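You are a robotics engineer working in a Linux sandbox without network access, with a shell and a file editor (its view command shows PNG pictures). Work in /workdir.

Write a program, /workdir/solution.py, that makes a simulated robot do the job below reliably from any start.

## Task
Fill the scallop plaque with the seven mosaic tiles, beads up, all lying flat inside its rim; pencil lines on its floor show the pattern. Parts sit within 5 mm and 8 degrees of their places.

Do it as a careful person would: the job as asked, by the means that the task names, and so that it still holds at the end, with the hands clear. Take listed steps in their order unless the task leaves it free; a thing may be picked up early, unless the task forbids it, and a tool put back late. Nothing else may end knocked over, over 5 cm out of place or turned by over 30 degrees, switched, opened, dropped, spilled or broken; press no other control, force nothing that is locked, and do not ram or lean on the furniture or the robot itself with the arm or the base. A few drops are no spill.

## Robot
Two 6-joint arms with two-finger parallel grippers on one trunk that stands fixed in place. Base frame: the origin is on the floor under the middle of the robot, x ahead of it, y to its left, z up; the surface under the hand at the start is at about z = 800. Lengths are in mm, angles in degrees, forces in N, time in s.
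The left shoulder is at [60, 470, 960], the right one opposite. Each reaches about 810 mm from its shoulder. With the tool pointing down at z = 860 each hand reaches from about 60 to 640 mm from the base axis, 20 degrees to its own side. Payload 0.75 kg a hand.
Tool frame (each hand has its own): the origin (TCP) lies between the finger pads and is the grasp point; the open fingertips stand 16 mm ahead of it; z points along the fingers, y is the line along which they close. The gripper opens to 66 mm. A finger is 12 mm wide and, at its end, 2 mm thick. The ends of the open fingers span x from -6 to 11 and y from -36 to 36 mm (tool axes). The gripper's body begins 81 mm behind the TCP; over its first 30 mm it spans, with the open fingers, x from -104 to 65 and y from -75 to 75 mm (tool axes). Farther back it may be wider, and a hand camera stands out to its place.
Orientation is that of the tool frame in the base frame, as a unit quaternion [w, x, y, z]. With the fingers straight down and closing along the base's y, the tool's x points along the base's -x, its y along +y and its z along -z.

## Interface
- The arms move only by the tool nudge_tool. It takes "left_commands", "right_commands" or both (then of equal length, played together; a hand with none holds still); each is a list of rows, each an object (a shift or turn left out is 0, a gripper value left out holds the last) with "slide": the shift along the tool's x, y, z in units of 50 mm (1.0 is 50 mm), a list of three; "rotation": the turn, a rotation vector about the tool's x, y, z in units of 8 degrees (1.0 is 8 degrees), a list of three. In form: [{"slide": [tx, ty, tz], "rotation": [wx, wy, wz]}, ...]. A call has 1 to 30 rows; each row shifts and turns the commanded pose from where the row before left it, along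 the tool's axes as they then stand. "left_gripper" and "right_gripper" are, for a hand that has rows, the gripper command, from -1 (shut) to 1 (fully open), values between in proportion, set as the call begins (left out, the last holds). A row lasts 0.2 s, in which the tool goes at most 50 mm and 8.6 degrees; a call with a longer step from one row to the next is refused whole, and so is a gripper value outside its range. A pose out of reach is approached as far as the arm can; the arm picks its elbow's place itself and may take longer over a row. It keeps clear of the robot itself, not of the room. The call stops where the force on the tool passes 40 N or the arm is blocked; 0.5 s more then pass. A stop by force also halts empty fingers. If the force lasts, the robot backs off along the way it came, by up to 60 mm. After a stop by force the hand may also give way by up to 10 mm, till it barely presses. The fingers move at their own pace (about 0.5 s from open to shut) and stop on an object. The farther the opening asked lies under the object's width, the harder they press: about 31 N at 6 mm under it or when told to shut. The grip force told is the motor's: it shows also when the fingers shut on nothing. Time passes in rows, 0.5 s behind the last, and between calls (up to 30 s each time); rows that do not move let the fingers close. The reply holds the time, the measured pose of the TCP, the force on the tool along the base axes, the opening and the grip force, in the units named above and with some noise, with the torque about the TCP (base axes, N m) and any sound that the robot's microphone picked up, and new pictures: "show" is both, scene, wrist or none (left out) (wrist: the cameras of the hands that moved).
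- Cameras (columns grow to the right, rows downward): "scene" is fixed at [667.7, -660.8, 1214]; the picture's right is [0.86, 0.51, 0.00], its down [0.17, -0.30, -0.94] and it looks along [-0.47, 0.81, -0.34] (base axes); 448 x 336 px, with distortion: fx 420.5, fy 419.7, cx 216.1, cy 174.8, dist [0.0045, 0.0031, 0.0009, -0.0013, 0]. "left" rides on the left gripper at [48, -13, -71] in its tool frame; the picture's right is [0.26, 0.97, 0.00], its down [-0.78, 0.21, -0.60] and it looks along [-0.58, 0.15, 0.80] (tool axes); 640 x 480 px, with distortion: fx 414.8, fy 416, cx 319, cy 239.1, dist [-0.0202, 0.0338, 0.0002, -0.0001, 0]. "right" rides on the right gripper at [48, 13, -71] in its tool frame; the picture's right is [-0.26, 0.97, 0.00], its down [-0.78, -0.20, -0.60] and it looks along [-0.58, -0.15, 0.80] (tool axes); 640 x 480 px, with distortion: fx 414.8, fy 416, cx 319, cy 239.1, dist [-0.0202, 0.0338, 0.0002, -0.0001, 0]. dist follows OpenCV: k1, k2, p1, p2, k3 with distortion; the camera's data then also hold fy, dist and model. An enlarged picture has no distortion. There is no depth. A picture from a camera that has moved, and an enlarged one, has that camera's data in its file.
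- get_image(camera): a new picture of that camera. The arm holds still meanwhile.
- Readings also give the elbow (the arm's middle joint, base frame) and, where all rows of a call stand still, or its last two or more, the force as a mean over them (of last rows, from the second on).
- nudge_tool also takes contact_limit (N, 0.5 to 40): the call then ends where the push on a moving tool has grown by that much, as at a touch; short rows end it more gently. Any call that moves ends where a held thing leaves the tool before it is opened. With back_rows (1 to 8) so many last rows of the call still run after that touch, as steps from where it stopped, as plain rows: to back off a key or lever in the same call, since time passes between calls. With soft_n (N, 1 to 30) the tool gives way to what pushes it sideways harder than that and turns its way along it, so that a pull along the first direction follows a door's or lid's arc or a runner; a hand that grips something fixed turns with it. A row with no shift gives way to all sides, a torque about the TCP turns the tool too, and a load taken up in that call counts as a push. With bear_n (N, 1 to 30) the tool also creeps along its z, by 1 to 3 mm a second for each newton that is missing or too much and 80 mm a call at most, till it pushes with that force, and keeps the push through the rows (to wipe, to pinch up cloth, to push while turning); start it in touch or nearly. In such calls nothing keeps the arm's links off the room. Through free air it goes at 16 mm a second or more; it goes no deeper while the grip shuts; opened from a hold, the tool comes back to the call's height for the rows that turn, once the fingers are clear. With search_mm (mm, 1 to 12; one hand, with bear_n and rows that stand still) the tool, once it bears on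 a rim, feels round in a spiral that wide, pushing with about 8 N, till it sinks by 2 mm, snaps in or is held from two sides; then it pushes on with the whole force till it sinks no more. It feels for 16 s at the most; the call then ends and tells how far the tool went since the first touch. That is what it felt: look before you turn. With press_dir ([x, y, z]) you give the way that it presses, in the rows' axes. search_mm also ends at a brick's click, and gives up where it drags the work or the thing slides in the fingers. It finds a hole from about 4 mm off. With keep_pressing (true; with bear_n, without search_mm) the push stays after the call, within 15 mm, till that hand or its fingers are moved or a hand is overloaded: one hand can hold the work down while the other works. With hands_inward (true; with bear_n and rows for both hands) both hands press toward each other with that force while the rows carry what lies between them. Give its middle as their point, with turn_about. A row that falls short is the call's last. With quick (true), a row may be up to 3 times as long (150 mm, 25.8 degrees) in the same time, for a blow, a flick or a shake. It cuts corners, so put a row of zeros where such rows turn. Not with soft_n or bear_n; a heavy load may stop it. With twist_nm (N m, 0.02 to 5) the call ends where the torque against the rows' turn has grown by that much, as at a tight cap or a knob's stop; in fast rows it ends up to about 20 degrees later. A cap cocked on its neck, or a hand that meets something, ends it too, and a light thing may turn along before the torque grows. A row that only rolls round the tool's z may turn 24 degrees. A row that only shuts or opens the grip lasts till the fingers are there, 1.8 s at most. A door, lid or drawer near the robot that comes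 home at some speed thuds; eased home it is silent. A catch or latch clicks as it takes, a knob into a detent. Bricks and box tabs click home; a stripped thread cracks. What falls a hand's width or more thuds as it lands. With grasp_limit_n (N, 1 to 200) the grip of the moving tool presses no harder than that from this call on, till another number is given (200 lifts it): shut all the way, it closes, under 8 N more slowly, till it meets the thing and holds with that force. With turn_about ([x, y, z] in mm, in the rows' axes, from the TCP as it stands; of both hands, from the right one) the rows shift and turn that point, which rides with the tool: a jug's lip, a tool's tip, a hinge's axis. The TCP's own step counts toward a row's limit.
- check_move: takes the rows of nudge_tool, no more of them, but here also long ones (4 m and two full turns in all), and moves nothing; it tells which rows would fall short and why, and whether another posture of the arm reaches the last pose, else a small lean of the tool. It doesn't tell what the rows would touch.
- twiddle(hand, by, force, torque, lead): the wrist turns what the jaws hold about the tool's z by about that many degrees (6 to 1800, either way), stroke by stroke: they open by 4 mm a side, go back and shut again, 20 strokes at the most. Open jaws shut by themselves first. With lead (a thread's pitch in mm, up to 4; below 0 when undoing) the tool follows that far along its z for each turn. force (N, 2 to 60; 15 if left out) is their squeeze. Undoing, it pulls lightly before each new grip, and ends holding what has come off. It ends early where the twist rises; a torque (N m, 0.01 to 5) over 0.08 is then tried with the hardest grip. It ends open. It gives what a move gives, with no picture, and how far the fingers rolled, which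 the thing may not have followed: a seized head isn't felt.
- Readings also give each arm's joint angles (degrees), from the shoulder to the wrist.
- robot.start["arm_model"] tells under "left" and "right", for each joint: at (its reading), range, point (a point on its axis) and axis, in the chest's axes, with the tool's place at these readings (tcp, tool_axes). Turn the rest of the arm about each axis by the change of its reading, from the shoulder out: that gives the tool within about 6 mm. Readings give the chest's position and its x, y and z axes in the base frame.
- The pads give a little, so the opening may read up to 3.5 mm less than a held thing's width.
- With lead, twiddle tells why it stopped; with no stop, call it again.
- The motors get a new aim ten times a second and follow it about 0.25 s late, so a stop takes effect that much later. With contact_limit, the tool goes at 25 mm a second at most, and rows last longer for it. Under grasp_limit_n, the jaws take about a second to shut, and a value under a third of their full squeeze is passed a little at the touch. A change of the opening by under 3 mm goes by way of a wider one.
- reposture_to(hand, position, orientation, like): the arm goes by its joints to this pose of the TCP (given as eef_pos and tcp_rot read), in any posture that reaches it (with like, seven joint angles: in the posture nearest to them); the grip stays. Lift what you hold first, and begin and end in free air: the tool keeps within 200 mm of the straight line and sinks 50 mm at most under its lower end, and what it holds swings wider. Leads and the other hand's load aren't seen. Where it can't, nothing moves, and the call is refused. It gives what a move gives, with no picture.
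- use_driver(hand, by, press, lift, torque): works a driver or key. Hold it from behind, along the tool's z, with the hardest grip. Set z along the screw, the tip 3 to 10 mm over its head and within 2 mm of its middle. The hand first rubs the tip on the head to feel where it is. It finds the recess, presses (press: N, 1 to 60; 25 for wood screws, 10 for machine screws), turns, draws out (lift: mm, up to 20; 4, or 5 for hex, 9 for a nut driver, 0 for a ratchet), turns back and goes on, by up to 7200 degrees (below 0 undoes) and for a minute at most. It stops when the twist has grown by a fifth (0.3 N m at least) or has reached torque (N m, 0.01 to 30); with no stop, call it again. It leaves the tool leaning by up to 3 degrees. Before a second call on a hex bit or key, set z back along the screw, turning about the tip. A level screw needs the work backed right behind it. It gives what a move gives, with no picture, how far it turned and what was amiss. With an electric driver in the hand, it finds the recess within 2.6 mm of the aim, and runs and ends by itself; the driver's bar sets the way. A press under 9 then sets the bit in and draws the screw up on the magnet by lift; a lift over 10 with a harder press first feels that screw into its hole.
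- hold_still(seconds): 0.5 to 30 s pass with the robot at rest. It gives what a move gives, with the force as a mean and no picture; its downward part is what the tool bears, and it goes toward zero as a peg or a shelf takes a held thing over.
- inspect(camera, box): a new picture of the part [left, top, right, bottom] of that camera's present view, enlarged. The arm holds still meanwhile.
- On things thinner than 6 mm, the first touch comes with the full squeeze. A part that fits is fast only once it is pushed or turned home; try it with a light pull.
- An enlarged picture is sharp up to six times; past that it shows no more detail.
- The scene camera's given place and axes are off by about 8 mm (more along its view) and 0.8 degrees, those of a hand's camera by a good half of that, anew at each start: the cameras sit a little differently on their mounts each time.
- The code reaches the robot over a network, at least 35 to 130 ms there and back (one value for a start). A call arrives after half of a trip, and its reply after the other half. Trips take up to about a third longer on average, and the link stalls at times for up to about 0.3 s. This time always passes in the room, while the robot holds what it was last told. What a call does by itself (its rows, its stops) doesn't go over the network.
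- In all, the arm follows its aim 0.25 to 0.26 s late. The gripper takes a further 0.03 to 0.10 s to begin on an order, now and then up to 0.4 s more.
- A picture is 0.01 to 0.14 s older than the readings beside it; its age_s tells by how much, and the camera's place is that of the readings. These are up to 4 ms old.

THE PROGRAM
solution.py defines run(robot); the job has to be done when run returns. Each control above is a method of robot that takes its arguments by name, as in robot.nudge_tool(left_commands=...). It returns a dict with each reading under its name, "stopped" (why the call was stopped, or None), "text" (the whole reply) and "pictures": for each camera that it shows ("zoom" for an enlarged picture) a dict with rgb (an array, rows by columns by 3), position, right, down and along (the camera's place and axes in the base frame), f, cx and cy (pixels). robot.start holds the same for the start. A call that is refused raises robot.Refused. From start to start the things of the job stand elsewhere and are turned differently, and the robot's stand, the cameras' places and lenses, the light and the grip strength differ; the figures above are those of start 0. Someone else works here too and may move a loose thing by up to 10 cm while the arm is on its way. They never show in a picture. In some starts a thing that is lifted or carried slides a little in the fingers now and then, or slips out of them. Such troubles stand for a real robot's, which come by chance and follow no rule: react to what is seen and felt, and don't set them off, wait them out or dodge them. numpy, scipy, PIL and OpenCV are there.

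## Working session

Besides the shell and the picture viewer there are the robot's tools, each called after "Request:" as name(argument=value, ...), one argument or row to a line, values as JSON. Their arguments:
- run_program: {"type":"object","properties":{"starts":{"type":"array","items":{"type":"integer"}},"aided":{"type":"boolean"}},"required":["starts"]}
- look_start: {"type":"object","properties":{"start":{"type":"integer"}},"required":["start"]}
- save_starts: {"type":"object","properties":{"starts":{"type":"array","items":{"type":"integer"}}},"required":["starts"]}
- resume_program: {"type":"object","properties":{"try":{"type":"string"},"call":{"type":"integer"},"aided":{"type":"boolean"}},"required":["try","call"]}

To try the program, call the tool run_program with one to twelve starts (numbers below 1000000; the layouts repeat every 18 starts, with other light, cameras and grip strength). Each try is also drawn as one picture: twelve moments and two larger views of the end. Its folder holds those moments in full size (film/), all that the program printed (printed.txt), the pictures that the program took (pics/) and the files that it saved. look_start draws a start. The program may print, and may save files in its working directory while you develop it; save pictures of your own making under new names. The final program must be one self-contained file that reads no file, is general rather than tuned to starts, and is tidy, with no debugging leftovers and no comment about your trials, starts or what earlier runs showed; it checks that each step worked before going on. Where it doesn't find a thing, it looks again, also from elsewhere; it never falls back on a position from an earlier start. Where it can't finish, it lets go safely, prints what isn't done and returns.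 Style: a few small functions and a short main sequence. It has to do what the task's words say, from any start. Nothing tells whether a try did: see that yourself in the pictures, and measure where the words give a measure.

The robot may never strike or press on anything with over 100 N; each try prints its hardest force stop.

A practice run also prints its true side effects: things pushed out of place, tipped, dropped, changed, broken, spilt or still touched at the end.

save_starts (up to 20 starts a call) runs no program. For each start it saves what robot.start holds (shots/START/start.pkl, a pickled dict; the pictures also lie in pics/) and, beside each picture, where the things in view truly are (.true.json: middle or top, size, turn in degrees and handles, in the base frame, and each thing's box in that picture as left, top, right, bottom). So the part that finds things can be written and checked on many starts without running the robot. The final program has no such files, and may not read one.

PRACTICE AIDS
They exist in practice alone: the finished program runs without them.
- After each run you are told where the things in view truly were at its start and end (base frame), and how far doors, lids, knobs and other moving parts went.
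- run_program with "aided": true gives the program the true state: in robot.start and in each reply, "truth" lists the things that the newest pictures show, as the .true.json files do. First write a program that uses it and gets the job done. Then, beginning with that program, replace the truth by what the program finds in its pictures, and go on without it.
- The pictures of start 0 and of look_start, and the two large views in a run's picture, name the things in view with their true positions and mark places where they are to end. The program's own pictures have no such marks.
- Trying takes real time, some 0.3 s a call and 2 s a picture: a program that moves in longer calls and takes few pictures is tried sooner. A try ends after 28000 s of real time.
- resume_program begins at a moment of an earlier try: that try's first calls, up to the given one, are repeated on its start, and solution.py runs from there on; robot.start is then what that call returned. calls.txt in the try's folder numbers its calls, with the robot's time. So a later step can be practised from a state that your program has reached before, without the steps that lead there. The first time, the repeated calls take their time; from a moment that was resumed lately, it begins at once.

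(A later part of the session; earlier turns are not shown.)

View /workdir/start0/pics/000_scene.png

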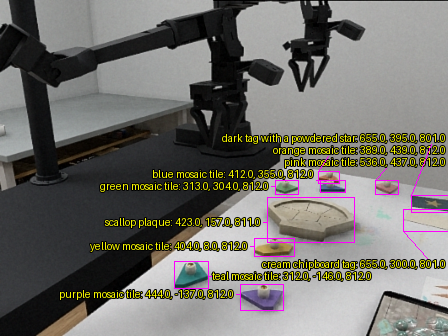

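```bash
cd /workdir; ls runs/010_start9 runs/010_start9/film; cat runs/010_start9/trace.txt | cut -c1-230 | sed -n 1,140p
```

```text
runs/010_start9:
calls.txt
film
film.png
log.pkl
pics
printed.txt
solution.py
trace.txt

runs/010_start9/film:
00_0s.png
01_25s.png
02_41s.png
03_64s.png
04_88s.png
05_105s.png
06_131s.png
07_156s.png
08_195s.png
09_242s.png
10_284s.png
11_343s.png
[0 0]  locate plaque [298.8 139.4 802.1  -3.6   1.8 -79.1] 0.93
[0 0]  locate orange [443.8 237.4 791.6  -1.7   3.   10.3] 0.82
[0 0]  locate green [324.  387.4 791.8   1.5   2.8  75.4] 0.85
[0 0]  locate yellow [411.7 -61.6 795.2   0.2  -0.6 125.2] 0.86
[0 0]  locate teal [ 348.7 -157.1  796.6    0.5   -0.4  102.9] 0.82
[3 10]    step r [ 330. -470. 1040.] err [10.4  1.8  0.1] [ 0.   3.6 -0.1] lead [-0.36, -1.75, -0.0, -0.0, 0.09, -0.47] F [8.3, 0.6, 4.1] 65.9
[4 12]    step l [ 400.4  150.4 1071.2] err [-1.4  0.1 -0.4] [ 0.3  0.2 -0.6] lead [0.18, -0.17, -0.83, -0.09, -0.22, -0.35] F [-11.0, 8.7, -5.5] 65.9
[5 12]  locate blue [455.  106.5 795.8  -0.7   2.4 100.4] 0.87
[5 12]  locate pink [ 224.2  324.7  803.6   -3.9   -0.  -120. ] 0.81
[6 15]    step l [ 400.1  380.5 1071.2] err [ 6.5 -1.4 -3.7] [-0.1  0.7  0.6] lead [0.22, -1.67, 0.2, -0.03, -0.18, 0.4] F [9.7, -1.7, 3.9] 65.9
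[8 18]    step l [ 448.2  150.  1045.5] err [0.  5.7 7.4] [-0.6 -0.1  0.3] lead [-0.4, -0.6, -0.13, 0.24, -0.47, 0.11] F [-10.4, 8.7, -6.9] 65.9
[10 21]    step l [ 559.9  380.5 1071.2] err [-1.4 -5.  -3.1] [ 0.3 -0.4 -0.7] lead [0.31, 0.05, -1.76, -0.16, 0.9, -0.33] F [-11.7, 0.5, -5.3] 65.9
[12 25]    step l [ 330.  470. 1040.] err [ 7.5 -1.   2.5] [-0.8  0.7  1.1] lead [-0.04, -1.71, 0.33, 0.42, -0.12, 0.34] F [7.5, -1.2, 3.7] 65.9
[13 28]    step r [ 379.9 -159.5 1071.2] err [-2.4 -6.4  5.9] [ 1.  -0.5 -0.3] lead [0.06, 0.51, -2.32, -0.37, 1.19, -0.69] F [-8.0, -10.1, -6.7] 65.9
[14 28]  locate purple [267.2 -11.6 792.1   0.1   0.3  66.8] 0.85
[15 30]    step r [ 380.   -71.8 1045.5] err [ 1.1 -0.7  0.3] [-0.7 -0.6  1.1] lead [-0.14, 0.03, -1.46, 0.2, 0.67, 0.26] F [-0.7, -0.6, 1.8] 65.9
[16 30] ROUTE yellow [411.7 -61.6 800.    0.    0.  125.2] 46 cost 8.9 right 345 -9 [390.  10. 800.   0.   0.  60.]
[17 33]    step r [424.4 -96.  916.2] err [1.  1.9 3.9] [ 0.2 -0.1 -0.4] lead [-0.21, -0.03, -0.58, 0.08, 0.38, -0.31] F [1.9, 1.2, 3.9] 65.9
[18 33]  locate yellow [409.9 -62.  797.5  -0.7  -0.8 125.3] 0.87
[19 34]    step r [409.1 -60.8 850.8] err [ 2.1 -3.   0.8] [-0.2  0.1  0. ] lead [0.12, -0.09, -0.34, -0.12, 0.02, 0.05] F [2.1, 0.4, 2.6] 65.9
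[20 34]  locate yellow [409.8 -62.6 800.8  -1.4   0.2 125.2] 0.77
[21 36]    step r [408.9 -61.  848.1] err [-0.  -2.4 -2.8] [-0.3 -0.1  0.1] lead [0.11, -0.09, -0.84, 0.02, 0.48, 0.17] F [-5.7, -5.8, 1.6] 37.0
[22 37]    step r [408.9 -61.  848.1] err [-1.6 -0.2 -2.4] [-0.3  0.1  0.1] lead [-0.05, -0.21, -1.08, 0.16, 0.56, 0.06] F [-5.6, -5.9, 0.8] 37.0
[23 37]    step r [408.9 -61.  848.1] err [-1.3  0.6  0.1] [-0.2  0.3  0.1] lead [-0.16, -0.34, -0.81, 0.08, 0.1, 0.03] F [-10.1, -9.3, 0.1] 37.0
[24 38]    step r [408.9 -61.  832.1] err [2.5 2.6 5.5] [ 0.6 -0.5  0.1] lead [-0.14, -0.13, -0.12, 0.06, -0.08, 0.16] F [2.1, 3.0, 3.7] 37.0
[25 39]    step r [408.9 -61.  828.1] err [-0.  -0.3 -0.1] [ 0.2 -0.2 -0.3] lead [-0.13, 0.11, -0.61, 0.07, 0.45, -0.04] F [-0.2, -1.4, 3.6] 37.0
[26 39]  locate yellow [409.7 -62.8 801.1  -1.1   0.6 125. ] 0.72
[28 42]    step r [408.6 -61.8 888. ] err [ -4.2  -4.5 -28.3] [-2.2  2.   0.2] lead [-0.12, -2.79, -1.25, 0.05, 0.72, 0.29] F [-1.2, -0.3, -6.2] 16.6
[29 43]    step r [408.6 -61.8 888. ] err [-0.6 -1.3  0.2] [-0.3  0.  -0.1] lead [-0.13, -2.63, -1.47, 0.21, 0.58, 0.14] F [-0.7, -0.6, -7.2] 16.6
[30 43]  hold yellow bead [ 2.9 -0.3  7.8] axis [-9.2 -0.3] yaw 14.3 0.67 150
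[31 45]    step r [390.9  11.4 886.7] err [ 4.6 -0.2 26.5] [ 1.9 -1.4  0.1] lead [0.24, -0.34, -0.9, -0.01, 0.19, 0.6] F [-8.1, -14.8, -2.4] 16.6
[32 46]    step r [390.9  11.4 886.7] err [0.6 2.8 5.4] [ 0.6 -0.5 -0.5] lead [0.06, -0.2, -0.2, 0.24, 0.06, -0.13] F [0.5, 1.0, 3.1] 16.6
[33 47]    step r [390.9  11.4 886.7] err [-0.8  0.9 -1. ] [-0.1 -0.  -0.2] lead [-0.09, -0.37, -0.07, 0.35, 0.06, -0.51] F [2.4, 1.7, 3.1] 16.6
[34 48]    step r [390.9  11.4 846.7] err [-1.4  0.8  0.8] [-0.1  0.3  0.2] lead [-0.17, -0.5, 0.39, 0.11, -0.51, -0.29] F [1.2, 1.4, 2.8] 16.6
[35 48]    step r [390.9  11.4 843.5] err [-0.3  0.1 -1.4] [0.3 0.1 0.2] lead [-0.08, -0.4, -0.11, -0.25, 0.11, 0.12] F [1.1, 3.2, 2.1] 16.6
[36 49]    step r [390.9  11.4 838.1] err [ 0.9 -1.6 -0.4] [-0.2 -0.1 -0.1] lead [0.03, -0.3, -0.36, -0.08, 0.18, 0.12] F [-0.6, -1.3, 2.6] 16.6
[37 50]    step r [390.9  11.4 833.7] err [ 0.7 -0.5  0.4] [-0.2 -0.1 -0.2] lead [0.05, -0.36, -0.16, 0.11, -0.07, -0.11] F [0.5, -0.7, 4.1] 16.6
[38 51]    step r [390.9  11.4 830.1] err [ 0.   1.  -0.5] [ 0.3 -0.   0.1] lead [0.06, -0.4, -0.21, -0.06, 0.28, 0.05] F [-0.3, 0.0, 2.5] 16.6
[39 52]    step r [390.9  11.4 825.6] err [-0.6  0.2  1.4] [0.1 0.  0.1] lead [0.04, -0.19, -0.35, -0.2, 0.3, 0.14] F [1.4, 3.0, 4.3] 16.6
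[40 52]    step r [390.9  11.4 823. ] err [0.  0.8 3.5] [ 0.3 -0.1  0.1] lead [0.03, 0.19, -0.42, -0.3, 0.35, 0.28] F [1.8, 2.2, 7.0] 16.6
[41 53]    step r [390.9  11.4 822.5] err [0.1 1.  4. ] [ 0.3 -0.3  0.2] lead [-0.03, 0.58, -0.42, -0.24, 0.34, 0.41] F [-6.7, -8.8, 8.0] 16.6
[44 57]    step r [391.2  12.5 858.8] err [ -3.7  -6.1 -26.1] [-2.2  1.4 -0.1] lead [0.05, -2.61, -0.94, -0.08, 0.51, -0.14] F [-1.7, -2.2, -4.0] 31.5
[45 58]    step r [391.2  12.5 858.8] err [-1.1 -1.2 -4.4] [-0.6  0.2  0.2] lead [-0.02, -3.01, -0.99, 0.05, 0.31, -0.04] F [-0.2, -0.1, -5.3] 31.5
[46 59]    step r [390.1  11.3 899.4] err [-0.3 -0.1 -0.6] [0.1 0.  0.1] lead [-0.0, -2.89, -1.33, -0.06, 0.59, 0.09] F [-0.5, 0.3, -4.5] 31.5
[46 59] ROUTE yellow [390.3  11.2 801.8   0.1  -0.3  60.1] 46 cost 3.8 left 300 0 None
[47 64]    step r [ 330. -470. 1040.] err [ 2.6  0.1 13.9] [-0.1 -2.6 -0. ] lead [-0.11, -1.49, 0.05, 0.06, 0.46, -0.02] F [7.4, 0.2, 1.9] 65.5
[48 68]    step l [369.6  10.7 922.5] err [0.8 3.7 6. ] [-0.  -0.6 -0.1] lead [-0.14, -0.43, -0.87, -0.1, 0.15, 0.15] F [-9.1, 15.0, -3.1] 65.9
[49 68]  locate yellow [384.8  12.7 798.2   0.7   2.7  60.7] 0.86
[50 70]    step l [389.   13.1 850.5] err [-0.9 -4.4  4. ] [-0.5 -0.2 -0.3] lead [0.1, -0.67, 0.36, 0.07, -0.27, 0.13] F [0.1, -0.5, 2.9] 65.9
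[51 71]    step l [389.   13.1 850.5] err [-1.1  0.1 -3.1] [ 0.3  0.2 -0.2] lead [0.18, -0.95, 0.31, 0.07, -0.25, 0.04] F [3.7, -5.5, 2.5] 65.9
[52 71]  locate yellow [389.2  13.6 801.6   1.    3.6  61.1] 0.73
[53 72]    step l [393.8  14.1 847.8] err [-1.4  1.4 -0.2] [ 0.2 -0.   0. ] lead [0.2, -0.39, -0.97, -0.09, 0.41, 0.14] F [-11.3, 13.7, -1.8] 37.0
[54 73]    step l [393.8  14.1 831.8] err [ 0.5 -0.5  4.1] [ 0.1 -0.   0. ] lead [0.22, -0.41, -0.13, -0.19, -0.45, 0.24] F [-2.2, 2.2, 2.5] 37.0
[55 74]    step l [393.8  14.1 827.8] err [ 1.  -1.3  1.3] [-0.1 -0.3  0. ] lead [0.27, -0.54, 0.38, -0.34, -0.55, 0.33] F [2.1, -4.1, 3.0] 37.0
[56 75]    step l [393.8  14.1 827.8] err [ 0.1 -0.7 -1.7] [-0.4 -0.   0. ] lead [0.24, -0.51, -0.02, -0.15, 0.12, 0.24] F [9.9, -12.2, 9.4] 37.0
[57 75]    step l [393.8  14.1 827.8] err [-1.3  1.1 -1. ] [ 0.2  0.3 -0. ] lead [0.24, -0.45, -0.35, -0.04, 0.04, 0.22] F [-11.6, 13.7, 1.8] 37.2
[58 75]  locate yellow [388.7  15.3 802.5   0.8   3.6  61.4] 0.70
[59 76]    step l [393.2  15.9 828.7] err [-0.1 -1.3 -2.4] [ 0.2  0.3 -0.2] lead [0.32, -1.27, 0.72, 0.02, -0.61, 0.03] F [4.2, -5.8, 7.2] 36.8
[60 77]    step l [393.2  15.9 828.7] err [-0.1 -1.  -2.5] [-0.4 -0.  -0.1] lead [0.32, -1.34, 0.36, 0.23, 0.13, -0.17] F [10.5, -14.6, 6.4] 36.8
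[61 78]    step l [393.2  15.9 828.7] err [-0.3 -0.9 -2.3] [-0.3  0.1  0. ] lead [0.32, -1.5, 0.2, 0.46, 0.59, -0.24] F [9.6, -14.8, 4.2] 36.8
[62 78]  locate yellow [389.8  15.5 802.5   0.9   3.6  61.6] 0.68
[63 79]    step l [394.4  16.  828.8] err [-2.6  3.7 -2.1] [ 0.8  0.6 -0. ] lead [0.27, -1.22, -0.77, 0.35, 0.39, -0.31] F [-6.6, 7.6, -1.4] 37.2
[64 80]    step l [394.4  16.  828.8] err [1.7 1.8 3.3] [0.2 0.  0.4] lead [0.06, -1.07, -0.41, 0.25, -0.29, -0.11] F [-10.0, 11.7, -0.3] 37.0
[65 80]    step l [394.4  16.  828.8] err [ 3.7 -1.   3.7] [-0.6 -0.7  0.5] lead [-0.12, -0.82, -0.16, 0.09, 0.09, 0.22] F [3.4, -4.8, 2.5] 37.0
[66 80]  locate yellow [388.1  20.3 802.4   0.5   3.1  61.4] 0.83
[68 83]    step l [398.3  15.2 894.4] err [ -2.6   3.3 -25.1] [ 2.   1.8 -0.2] lead [-0.13, -3.3, -0.29, 0.06, -0.01, -0.18] F [-2.3, 1.9, -5.4] 16.6
[69 84]    step l [398.3  15.2 894.4] err [-0.1  0.6 -0.7] [0.2 0.1 0.2] lead [-0.15, -3.43, -0.18, 0.02, -0.24, 0.04] F [-1.4, 2.4, -5.8] 16.6
[70 84]  hold yellow bead [ 9.1  0.5 13.3] axis [-0.3 -0.4] yaw 59.0 0.75 152
[70 84] ENTRY yellow [ 0.   3.5 -0. ] clear 2.98
[71 88]    step l [249.3 124.3 897.9] err [ 0.2 -3.5  9.8] [-1.7 -0.8  0.3] lead [-0.04, -2.0, -0.17, 0.14, 0.21, 0.29] F [5.6, -9.2, -0.7] 16.6
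[72 89]    step l [249.3 124.3 897.9] err [ 0.5 -3.   9.6] [-1.6 -1.  -0.4] lead [0.15, -0.55, -0.26, 0.05, 0.77, 0.15] F [1.2, -3.2, 0.9] 16.6
[73 90]    step l [249.3 124.3 897.9] err [-0.6  1.4  2.2] [0.2 0.1 0. ] lead [0.13, -0.21, -0.28, 0.01, 0.28, 0.16] F [-2.8, 2.4, 0.2] 16.6
[74 90]  hold yellow bead [ 9.2  0.4 13.2] axis [-0.8 -0.1] yaw 58.9 0.65 136
[74 90]  track yellow [  4.6 -14.2  53.2   2.6   0.6  -2.2] clear -14.3 plaque [310.6 150.7 798.5  -2.    1.9 -77.1] 0.22 277
[75 92]    step l [265.  134.3 876.5] err [ 1.1 -1.1  2.1] [ 0.1 -0.4 -0.1] lead [0.26, -0.23, 0.22, -0.28, -0.2, 0.25] F [1.2, -2.3, 3.5] 16.6
[76 93]    step l [265.  134.3 876.5] err [-0.2 -0.6 -0.1] [ 0.   0.1 -0. ] lead [0.3, -0.34, 0.37, -0.23, -0.3, 0.23] F [1.8, -2.0, 3.6] 16.6
[77 93]  hold yellow bead [ 9.2  0.4 13. ] axis [-0.9 -0. ] yaw 58.8 0.61 155
[77 93]  track yellow [-1.3  0.8 28.3 -0.1  0.4 -0.2] clear 0.3 plaque [312.5 149.6 799.8  -2.2   1.8 -77. ] 0.92 257
[78 94]    step l [266.3 133.2 861.8] err [ 0.5 -0.5  0.5] [-0.1  0.1  0.1] lead [0.21, -0.42, 0.55, 0.09, -0.54, 0.15] F [1.1, -2.7, 4.0] 16.6
[79 94]  hold yellow bead [ 9.2  0.4 13.1] axis [-0.6 -0. ] yaw 58.9 0.60 137
[79 94]  track yellow [ 0.4  2.2 14.3 -0.4 -0.1  0.1] clear 1.9 plaque [313.4 149.4 799.9  -2.2   1.8 -76.9] 0.89 215
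[80 95]    step l [266.9 132.9 856.9] err [ 0.6  0.2 -0. ] [-0.4  0.1  0. ] lead [0.03, -0.34, 0.41, 0.54, -0.3, -0.26] F [2.8, -2.2, 3.5] 16.6
[81 96]    step l [266.9 132.9 856.9] err [ 1.6  1.7 -1. ] [ 0.  -0.3  0.1] lead [-0.15, -0.27, 0.08, 0.19, 0.12, -0.15] F [2.2, -2.2, 3.4] 16.6
[82 97]    step l [266.9 132.9 856.9] err [-0.2  1.7 -1.4] [ 0.4 -0.2  0.3] lead [-0.08, -0.27, -0.24, -0.24, 0.28, 0.4] F [-1.6, 4.1, 1.2] 16.6
[83 97]  hold yellow bead [ 9.2  0.4 13.1] axis [-0.3 -0. ] yaw 59.0 0.59 150
[83 97]  track yellow [-1.8  2.4  7.6 -0.3  0.2  0.3] clear 0.8 plaque [314.  149.7 799.9  -2.2   1.7 -76.9] 0.86 208
[84 98]    step l [267.4 133.1 856.8] err [-1.1  2.3 -1.6] [0.4 0.2 0.1] lead [-0.1, -0.35, -0.49, -0.09, -0.01, 0.44] F [-4.7, 7.0, 0.5] 16.6
[85 98]    step l [267.4 133.1 856.8] err [-0.1  0.4 -0.8] [ 0.2  0.1 -0.2] lead [-0.13, -0.52, -0.4, -0.09, -0.18, 0.21] F [-4.6, 8.1, -0.2] 16.6
[86 99]    step l [267.4 133.1 856.8] err [ 0.   0.1 -0.7] [ 0.2  0.1 -0.2] lead [-0.14, -0.73, -0.24, -0.08, -0.4, -0.01] F [-3.6, 6.1, -0.1] 16.6
[87 99]  hold yellow bead [ 9.2  0.4 13.1] axis [-0.2 -0. ] yaw 59.0 0.59 140
[87 99]  track yellow [-0.1  3.2  8.2 -0.3  0.3 -0.2] clear 2.7 plaque [313.6 149.5 800.   -2.1   1.7 -76.9] 0.89 200
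[88 100]    step l [266.5 132.8 846.8] err [ 3.8 -3.9  5.5] [-0.9 -0.6 -0.2] lead [-0.22, -0.43, 0.55, -0.0, -0.54, -0.3] F [2.4, -2.2, 3.5] 16.6
[89 100]  hold yellow bead [ 9.2  0.4 13.1] axis [-0.2 -0. ] yaw 59.0 0.61 140
[89 100]  track yellow [ 5.3  5.3  4.3  0.2 -1.  -0.2] clear -0.0 plaque [313.8 149.8 799.9  -2.1   1.7 -76.8] 0.87 240
[90 101]    step l [267.4 133.2 861.8] err [ -0.9   1.6 -10.2] [ 0.8  0.2 -0. ] lead [-0.1, -1.65, 0.11, -0.1, 0.3, -0.08] F [4.7, -6.0, -1.9] 16.6
[91 102]    step l [267.4 133.2 861.8] err [-1.9  2.4 -4.7] [0.7 0.4 0.1] lead [-0.04, -2.09, -0.28, -0.13, 0.36, 0.08] F [3.1, -5.5, -4.4] 16.6
[92 103]    step l [267.4 133.2 861.8] err [-2.6  2.9 -2.3] [ 0.7  0.4 -0. ] lead [0.07, -2.16, -0.73, -0.17, 0.1, 0.21] F [-0.2, 1.0, -5.8] 16.6
[93 103]  hold yellow bead [ 9.2  0.4 13.1] axis [-0.6 -0. ] yaw 58.9 0.59 150
[93 103]  track yellow [-3.5  1.5 11.9 -0.1  1.1  0.2] clear -1.1 plaque [313.3 150.1 799.7  -2.1   1.7 -77. ] 0.88 214
[94 104]    step l [266.6 133.7 856.7] err [ 0.4 -1.6  3.2] [-0.2 -0.4  0.1] lead [0.28, -1.87, -0.41, -0.34, -0.27, 0.73] F [1.1, -2.7, -3.3] 16.6
[95 105]    step l [266.6 133.7 856.7] err [ 1.1 -1.8  3.3] [-0.5 -0.4 -0.5] lead [0.33, -1.52, -0.19, -0.43, -0.27, 0.34] F [1.6, -3.3, -1.3] 16.6
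[96 105]    step l [266.6 133.7 856.7] err [ 1.3 -2.8  2.7] [-0.9 -0.3 -0.2] lead [0.28, -1.23, -0.03, -0.16, 0.14, -0.11] F [1.5, -3.9, -1.3] 16.6
[97 105]  hold yellow bead [ 9.2  0.4 13.1] axis [-0.7 -0. ] yaw 58.8 0.60 151
[97 105]  track yellow [ 3.1  3.2 11.7  0.  -0.8 -0.2] clear 0.3 plaque [313.4 149.8 800.   -2.1   1.7 -77. ] 0.87 241
[98 106]    step l [266.8 133.3 856.9] err [ 0.8 -1.1  1.7] [-0.6 -0.3  0.1] lead [0.28, -0.92, -0.07, 0.09, 0.41, -0.13] F [1.8, -4.0, -0.3] 16.6
[99 107]    step l [266.8 133.3 856.9] err [-0.4  0.6  2. ] [-0.1 -0.1  0.3] lead [0.29, -0.55, -0.2, 0.06, 0.26, 0.24] F [-0.7, 0.8, 0.4] 16.6
[100 108]    step l [266.8 133.3 856.9] err [0.  0.8 1.9] [ 0.1 -0.1  0.3] lead [0.3, -0.25, -0.23, -0.14, -0.0, 0.71] F [-1.9, 1.7, 1.8] 16.6
[101 108]  hold yellow bead [ 9.2  0.4 13.1] axis [-0.6 -0. ] yaw 58.9 0.58 136
[101 108]  track yellow [-0.9  2.9 10.8 -0.2 -0.   0.4] clear 1.8 plaque [313.4 149.8 800.   -2.1   1.7 -77. ] 0.89 211
[102 109]    step l [266.8 133.3 857. ] err [-0.2  1.8 -1.5] [ 0.3  0.2 -0. ] lead [0.15, -0.34, -0.42, 0.11, -0.16, 0.37] F [-3.8, 4.6, 1.5] 16.6
[103 110]    step l [266.8 133.3 857. ] err [ 0.9  0.3 -1.6] [ 0.  -0.1 -0. ] lead [0.09, -0.53, -0.47, -0.04, 0.11, 0.36] F [-1.6, 2.3, 1.4] 16.6
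[104 110]    step l [266.8 133.3 857. ] err [ 1.1  0.1 -1.6] [-0.1 -0.2 -0. ] lead [0.01, -0.7, -0.55, -0.17, 0.51, 0.31] F [0.3, 0.1, -0.7] 16.6
[105 110]  hold yellow bead [ 9.2  0.4 13.1] axis [-0.3 -0. ] yaw 58.9 0.59 137
[105 110]  track yellow [ 0.3  3.8  7.7 -0.2 -0.1 -0. ] clear 3.0 plaque [313.6 150.  800.1  -2.1   1.7 -77. ] 0.89 204
[106 112]    step l [266.5 133.4 847. ] err [ 2.2 -1.6  5.8] [-0.4 -0.2  0.1] lead [-0.14, -0.22, 0.09, -0.01, -0.34, 0.27] F [0.5, 1.5, 2.0] 16.6
[107 112]  hold yellow bead [ 9.2  0.4 13.1] axis [-0.2 -0. ] yaw 59.0 0.62 143
[107 112]  track yellow [ 2.1  4.2  4.7 -0.2 -0.4  0.1] clear 1.8 plaque [313.8 150.  799.9  -2.    1.7 -77. ] 0.87 245
[108 112]    step l [267.2 133.5 861.7] err [-0.5  1.3 -9.4] [ 0.4  0.3 -0.1] lead [-0.17, -1.32, -0.42, 0.18, 0.7, -0.09] F [3.0, -2.9, -1.8] 16.6
[109 113]    step l [267.2 133.5 861.7] err [-2.7  4.5 -7.6] [ 1.5  1.  -0. ] lead [-0.19, -2.27, -0.7, 0.17, 0.18, -0.13] F [-1.0, 1.2, -5.6] 16.6
[110 114]    step l [267.2 133.5 861.7] err [-0.2  1.   1.1] [ 0.  -0.1  0.1] lead [-0.18, -1.99, -0.9, 0.04, 0.13, 0.09] F [2.2, -1.9, -4.1] 16.6
[111 114]  hold yellow bead [ 9.2  0.4 13.1] axis [-0.7 -0. ] yaw 58.9 0.59 150
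[111 114]  track yellow [-1.   3.6 15.4  0.4  0.3  0.1] clear 2.3 plaque [313.1 149.9 799.7  -2.1   1.7 -77. ] 0.88 223
[112 115]    step l [266.5 133.4 856.6] err [ 2.  -2.1  6.8] [-0.6 -0.9 -0.1] lead [-0.0, -1.21, -0.53, -0.39, -0.1, 0.37] F [-0.9, 1.7, -1.8] 16.6
[113 116]    step l [266.5 133.4 856.6] err [ 1.5 -4.4  6.8] [-1.3 -0.7 -0.4] lead [0.11, -0.41, -0.24, -0.26, 0.24, 0.01] F [-0.3, -1.8, 1.4] 16.6
[114 116]    step l [266.5 133.4 856.6] err [ 0.3 -2.2  3.5] [-0.7  0.  -0. ] lead [0.04, -0.04, -0.02, 0.21, 0.22, -0.36] F [-1.0, -0.7, 1.3] 16.6
[115 116]  hold yellow bead [ 9.2  0.4 13.1] axis [-0.6 -0. ] yaw 58.8 0.62 143
[115 116]  track yellow [ 2.5  2.4 12.1 -0.3 -0.6 -0. ] clear 0.3 plaque [313.2 150.  799.8  -2.1   1.7 -77. ] 0.89 216
[116 117]    step l [266.6 133.5 856.7] err [0.5 0.5 0.1] [-0.  -0.  -0.1] lead [-0.02, -0.1, 0.05, 0.25, 0.01, -0.44] F [0.5, -2.1, 2.5] 16.6
[117 118]    step l [266.6 133.5 856.7] err [ 0.2  0.8 -0.9] [ 0.1 -0.1  0.1] lead [-0.04, -0.14, -0.09, 0.08, 0.14, -0.23] F [-0.8, 0.7, 1.4] 16.6
[118 119]    step l [266.6 133.5 856.7] err [ 0.1  1.  -1.1] [0.1 0.  0.4] lead [-0.12, -0.17, -0.29, 0.05, 0.29, 0.09] F [-0.3, -0.2, 1.4] 16.6
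[119 119]  hold yellow bead [ 9.2  0.4 13.1] axis [-0.2  0. ] yaw 59.0 0.60 141
[119 119]  track yellow [-1.1  2.7  7.8 -0.5  0.1  0.5] clear 1.4 plaque [313.5 150.1 800.1  -2.1   1.7 -77. ] 0.88 203
[120 120]    step l [266.8 133.6 856.9] err [ 0.3  1.3 -1.6] [0.1 0.2 0.4] lead [-0.34, -0.32, -0.39, 0.45, 0.19, 0.03] F [-1.8, 3.4, 0.7] 16.6
[121 120]    step l [266.8 133.6 856.9] err [-0.3  1.1 -1.3] [ 0.2  0.1 -0.3] lead [-0.36, -0.42, -0.54, 0.37, 0.19, -0.27] F [-1.8, 3.1, -1.3] 16.6
[122 121]    step l [266.8 133.6 856.9] err [-1.1  1.1 -1.4] [ 0.6 -0.2 -0.1] lead [-0.1, -0.54, -0.65, -0.16, 0.05, 0.22] F [-3.6, 7.0, -1.6] 16.6
[123 121]  hold yellow bead [ 9.2  0.4 13.1] axis [-0.4  0. ] yaw 58.9 0.60 142
[123 121]  track yellow [-1.6  2.1  8.   0.2  0.6 -0.2] clear 0.9 plaque [313.5 150.3 799.7  -2.    1.7 -77. ] 0.88 197
[124 122]    step l [266.4 133.7 846.5] err [ 1.5 -4.3  6.1] [-0.8 -0.7 -0.4] lead [0.12, -0.01, -0.1, -0.15, -0.1, -0.02] F [-0.3, -0.9, 5.5] 16.6
[125 122]  hold yellow bead [ 9.2  0.4 13.1] axis [-0.3  0. ] yaw 58.9 0.62 142
[125 122]  track yellow [ 4.9  3.2  4.9  0.3 -0.8 -0.5] clear -1.2 plaque [313.6 150.1 799.6  -2.    1.7 -77. ] 0.87 229
```

```bash
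cd /workdir; cat runs/007_start0/solution.py | tail -60; cat runs/007_start0/printed.txt | cut -c1-200 | head -150
```

```text
        s.p, s.R = pose(s.r, h)
    def go(s, p, R, tag='', step=30., still=0, **kw):
        p = np.array(p, float)
        rows = rows_between(s.p, s.R, p, R, step) + [{}]*still
        if 'grip' in kw: kw[s.h+'_gripper'] = kw.pop('grip')
        while rows:
            part, rows = rows[:30], rows[30:]
            k = dict(kw)
            if rows: k.pop('show', None)
            s.r = s.robot.nudge_tool(**{s.h+'_commands': part}, **k)
        s.p, s.R = p, R
        q, Q = pose(s.r, s.h)
        print(tag, s.h, 't', s.r['t'], 'cmd', p, 'err', q-p, 'rot', Rot.from_matrix(Q @ R.T).as_rotvec(degrees=True), 'F', s.r[s.h+'_contact_force'], 'gap', s.r[s.h+'_finger_gap'], s.r['stopped'])
        LOG.append(dict(tag=tag, h=s.h, cmd=(p, R), r=s.r))
        return s.r
def save():
    pickle.dump(LOG, open('log.pkl', 'wb'))
def truth(r, key):
    return [t for t in r['truth'] if key in t['name']][0]
UP, OFF, FORE, HAND = 305.94, np.radians(11.31), 300., 200.
def ry(a): c, s = np.cos(a), np.sin(a); return np.array([[c,0,s],[0,1,0],[-s,0,c]])
def rz(a): c, s = np.cos(a), np.sin(a); return np.array([[c,-s,0],[s,c,0],[0,0,1]])
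def fk(h, q):
    sg = -1 if h == 'left' else 1
    q = np.radians(q); S = np.array([60, -470*sg, 960.])
    A = rz(sg*q[0]); e = S + A @ ry(q[1]+OFF) @ [0,0,UP]
    B = A @ ry(q[1]+q[2]); w = e + B @ [0,0,FORE]
    R = B @ rz(sg*q[3]) @ ry(q[4]) @ rz(sg*q[5])
    return w + R[:,2]*HAND, R
def ik(h, p, R):
    sg = -1 if h == 'left' else 1
    w = p - R[:,2]*HAND - [60, -470*sg, 960.]
    az = np.arctan2(w[1], w[0]); r = np.hypot(w[0], w[1]); d = np.linalg.norm(w)
    c = (d*d-UP*UP-FORE*FORE)/(2*UP*FORE)
    if abs(c) > 1: return None
    b = np.arccos(c); a = np.arctan2(r, w[2]) - np.arctan2(FORE*np.sin(b), UP+FORE*c)
    M = (rz(az) @ ry(a+b)).T @ R
    q5 = np.arctan2(M[1,2], M[0,2]); q6 = np.arccos(np.clip(M[2,2],-1,1)); q7 = np.arctan2(M[2,1], -M[2,0])
    return np.degrees([sg*az, a-OFF, b+OFF, sg*q5, q6, sg*q7])
LO = np.array([-175,-104,14,-175,-105,-175]); HI = np.array([175,70,178,175,126,175])
def feasible(h, p, R, m=3):
    q = ik(h, p, R)
    return q is not None and (q > LO+m).all() and (q < HI-m).all()
def run(robot):
    L, R_ = Arm(robot, 'left'), Arm(robot, 'right')
    T = {t['name'].split()[0]: t for t in robot.start['truth']}
    R_.go([250, -300, 1020], DOWN, 'away')
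    c = np.array(T['scallop']['centre'])
    p = c + [0, 0, 60]; R = Rz(-20) @ DOWN
    robot.reposture_to(hand='left', position=list(map(float, p+[0,0,60])), orientation=list(map(float, Rot.from_matrix(R).as_quat()[[3,0,1,2]])))
    L.p, L.R = p+[0,0,60], R
    L.go(p, R, 'above')
    L.go(p+[0,0,8], R, 'centre')
    r = robot.hold_still(seconds=30); LOG.append(dict(tag='hold', h='left', cmd=(L.p, L.R), r=r))
    p = L.p
    for a in (0.001, 0.02, 0.3):
        for i in range(10): L.go(p+[a*(i%2),0,0], R, 'x%g'%a, still=3)
    for i in range(12): L.go(p+[0.1*i,0,0], R, 'ramp', still=3)
    for i in range(8): L.go(p, Rz(.1*i) @ R, 'yaw', still=3)
    save()
away right t 2.8 cmd [ 250. -300. 1020.] err [3.5 1.3 1.3] rot [ 0.34  0.11 -0.23] F [4.9, 5.5, 1.6] gap 66.1 None
above left t 5.3 cmd [423. 157. 871.] err [ 0.6 -0.1 -0.6] rot [0.42 0.39 0.19] F [2.7, -1.4, 2.8] gap 66.1 None
centre left t 6.2 cmd [423. 157. 879.] err [-1.3  1.5 -9.5] rot [0.86 0.9  0.08] F [-1.9, 3.1, -0.6] gap 66.1 None
x0.001 left t 38.2 cmd [423. 157. 879.] err [-1.6  1.  -9.3] rot [0.86 0.9  0.08] F [0.0, 0.0, -0.4] gap 66.1 None
x0.001 left t 39.7 cmd [423. 157. 879.] err [-1.7  1.  -9.3] rot [0.86 0.9  0.08] F [-0.8, 0.2, 0.5] gap 66.1 None
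x0.001 left t 41.1 cmd [423. 157. 879.] err [-1.7  1.  -9.3] rot [0.88 1.01 0.08] F [-0.4, -0.3, 0.4] gap 66.1 None
x0.001 left t 42.5 cmd [423. 157. 879.] err [-1.7  1.  -9.3] rot [0.88 1.01 0.08] F [0.3, 0.2, 0.3] gap 66.1 None
x0.001 left t 44.0 cmd [423. 157. 879.] err [-1.7  1.  -9.3] rot [0.88 1.01 0.08] F [-0.7, -0.1, -0.2] gap 66.1 None
x0.001 left t 45.4 cmd [423. 157. 879.] err [-1.7  1.  -9.4] rot [0.88 1.01 0.08] F [-0.3, -0.5, -0.2] gap 66.1 None
x0.001 left t 46.8 cmd [423. 157. 879.] err [-1.7  1.  -9.4] rot [0.88 1.01 0.08] F [-0.8, 0.1, 0.4] gap 66.1 None
x0.001 left t 48.3 cmd [423. 157. 879.] err [-1.7  0.9 -9.4] rot [0.88 1.01 0.08] F [-1.2, -0.4, 0.6] gap 66.1 None
x0.001 left t 49.7 cmd [423. 157. 879.] err [-1.8  0.9 -9.4] rot [0.88 1.01 0.08] F [-0.7, 0.4, -0.2] gap 66.1 None
x0.001 left t 51.3 cmd [423. 157. 879.] err [-1.8  0.9 -9.4] rot [0.88 1.01 0.08] F [0.0, 0.0, 0.3] gap 66.1 None
x0.02 left t 52.8 cmd [423. 157. 879.] err [-1.8  0.9 -9.4] rot [0.88 1.01 0.08] F [-0.3, 0.7, -0.1] gap 66.1 None
x0.02 left t 54.2 cmd [423.02 157.   879.  ] err [-1.82  0.9  -9.4 ] rot [0.88 1.01 0.08] F [0.1, 0.6, -0.2] gap 66.1 None
x0.02 left t 55.6 cmd [423. 157. 879.] err [-1.8  0.9 -9.4] rot [0.88 1.01 0.08] F [0.3, 0.2, 0.5] gap 66.1 None
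x0.02 left t 57.1 cmd [423.02 157.   879.  ] err [-1.82  0.9  -9.4 ] rot [0.88 1.01 0.08] F [-0.2, 0.8, 0.0] gap 66.1 None
x0.02 left t 58.5 cmd [423. 157. 879.] err [-1.8  0.9 -9.5] rot [0.88 1.01 0.08] F [-0.6, 0.2, 0.8] gap 66.1 None
x0.02 left t 59.9 cmd [423.02 157.   879.  ] err [-1.82  0.9  -9.5 ] rot [0.88 1.01 0.08] F [0.3, 1.0, 0.9] gap 66.1 None
x0.02 left t 61.4 cmd [423. 157. 879.] err [-1.8  0.9 -9.5] rot [0.88 1.01 0.08] F [-0.1, 0.0, -0.1] gap 66.1 None
x0.02 left t 62.8 cmd [423.02 157.   879.  ] err [-1.82  0.9  -9.5 ] rot [0.88 1.01 0.08] F [0.6, 0.2, -1.0] gap 66.1 None
x0.02 left t 64.3 cmd [423. 157. 879.] err [-1.8  0.9 -9.5] rot [0.88 1.01 0.08] F [-0.2, 0.5, 1.0] gap 66.1 None
x0.02 left t 65.7 cmd [423.02 157.   879.  ] err [-1.82  0.9  -9.5 ] rot [0.88 1.01 0.08] F [0.1, 0.2, -0.1] gap 66.1 None
x0.3 left t 67.1 cmd [423. 157. 879.] err [-1.9  0.9 -9.5] rot [0.88 1.01 0.08] F [-0.8, -0.3, 0.4] gap 66.1 None
x0.3 left t 68.6 cmd [423.3 157.  879. ] err [-2.   0.8 -9.4] rot [0.88 1.01 0.08] F [-5.2, 3.3, -0.9] gap 66.1 None
x0.3 left t 70.0 cmd [423. 157. 879.] err [-1.6  0.8 -9.3] rot [0.78 1.14 0.08] F [-1.3, 0.2, 0.1] gap 66.1 None
x0.3 left t 71.5 cmd [423.3 157.  879. ] err [-1.8  0.9 -9.3] rot [0.78 1.14 0.08] F [-0.2, 0.2, 0.2] gap 66.1 None
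x0.3 left t 72.9 cmd [423. 157. 879.] err [-1.6  1.  -9.4] rot [0.88 1.01 0.08] F [3.8, -3.7, 0.4] gap 66.1 None
x0.3 left t 74.3 cmd [423.3 157.  879. ] err [-2.1  1.1 -9.6] rot [0.88 1.01 0.08] F [3.7, -2.6, 0.6] gap 66.1 None
x0.3 left t 75.8 cmd [423. 157. 879.] err [-1.9  1.3 -9.8] rot [0.88 1.01 0.08] F [3.0, -2.5, 0.8] gap 66.1 None
x0.3 left t 77.2 cmd [423.3 157.  879. ] err [-2.2  1.3 -9.8] rot [0.9  1.12 0.08] F [1.6, -1.3, 1.2] gap 66.1 None
x0.3 left t 78.6 cmd [423. 157. 879.] err [-2.   1.3 -9.9] rot [0.9  1.12 0.08] F [2.1, -1.7, 0.5] gap 66.1 None
x0.3 left t 80.1 cmd [423.3 157.  879. ] err [ -2.3   1.4 -10. ] rot [0.9  1.12 0.08] F [-0.3, -0.2, 0.0] gap 66.1 None
ramp left t 81.5 cmd [423. 157. 879.] err [ -2.    1.5 -10. ] rot [0.9  1.12 0.08] F [0.7, -0.5, 0.1] gap 66.1 None
ramp left t 83.0 cmd [423.1 157.  879. ] err [ -2.1   1.5 -10. ] rot [0.9  1.12 0.08] F [2.2, -2.1, 1.5] gap 66.1 None
ramp left t 84.4 cmd [423.2 157.  879. ] err [ -2.2   1.6 -10. ] rot [0.9  1.12 0.08] F [0.9, 0.0, -0.2] gap 66.1 None
ramp left t 85.8 cmd [423.3 157.  879. ] err [ -2.2   1.6 -10. ] rot [0.9  1.12 0.08] F [-0.2, 0.4, 0.3] gap 66.1 None
ramp left t 87.3 cmd [423.4 157.  879. ] err [ -2.3   1.7 -10. ] rot [0.9  1.12 0.08] F [0.4, 0.1, -0.4] gap 66.1 None
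ramp left t 88.7 cmd [423.5 157.  879. ] err [ -2.3   1.8 -10. ] rot [0.9  1.12 0.08] F [-0.1, -0.4, -0.9] gap 66.1 None
ramp left t 90.2 cmd [423.6 157.  879. ] err [ -2.4   1.8 -10. ] rot [0.9  1.12 0.08] F [0.5, -0.6, -1.0] gap 66.1 None
ramp left t 91.6 cmd [423.7 157.  879. ] err [ -2.5   1.8 -10. ] rot [0.9  1.12 0.08] F [0.5, -0.9, -0.7] gap 66.1 None
ramp left t 93.1 cmd [423.8 157.  879. ] err [-2.4  1.8 -9.9] rot [0.9  1.12 0.19] F [-3.0, 1.6, -0.8] gap 66.1 None
ramp left t 94.5 cmd [423.9 157.  879. ] err [-2.4  1.7 -9.8] rot [0.9  1.12 0.19] F [-1.9, 2.5, -0.8] gap 66.1 None
ramp left t 95.9 cmd [424. 157. 879.] err [-2.6  1.6 -9.6] rot [0.88 1.01 0.19] F [-3.9, 3.4, -0.1] gap 66.1 None
ramp left t 97.4 cmd [424.1 157.  879. ] err [-2.6  1.5 -9.5] rot [0.78 1.14 0.19] F [-3.0, 2.1, -0.2] gap 66.1 None
yaw left t 98.8 cmd [423. 157. 879.] err [-1.4  1.5 -9.5] rot [0.78 1.14 0.19] F [0.7, -0.1, -0.4] gap 66.1 None
yaw left t 100.2 cmd [423. 157. 879.] err [-1.5  1.6 -9.5] rot [0.78 1.14 0.09] F [1.0, -1.1, -0.3] gap 66.1 None
yaw left t 101.7 cmd [423. 157. 879.] err [-1.6  1.6 -9.6] rot [ 0.87  1.01 -0.01] F [2.2, -1.5, 0.4] gap 66.1 None
yaw left t 103.1 cmd [423. 157. 879.] err [-1.7  1.6 -9.7] rot [ 0.87  1.01 -0.22] F [1.0, -0.7, 0.3] gap 66.1 None
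yaw left t 104.5 cmd [423. 157. 879.] err [-1.3  1.2 -9.9] rot [ 0.74  0.92 -0.1 ] F [4.1, -2.4, 0.7] gap 66.1 None
yaw left t 106.0 cmd [423. 157. 879.] err [-1.5  1.2 -9.9] rot [ 0.76  1.03 -0.2 ] F [-2.0, 2.3, -1.0] gap 66.1 None
yaw left t 107.5 cmd [423. 157. 879.] err [-1.4  1.1 -9.8] rot [ 0.76  1.03 -0.3 ] F [-1.1, 2.5, -0.7] gap 66.1 None
yaw left t 108.9 cmd [423. 157. 879.] err [-1.6  1.2 -9.9] rot [ 0.76  1.03 -0.4 ] F [1.5, -1.1, 0.3] gap 66.1 None
```

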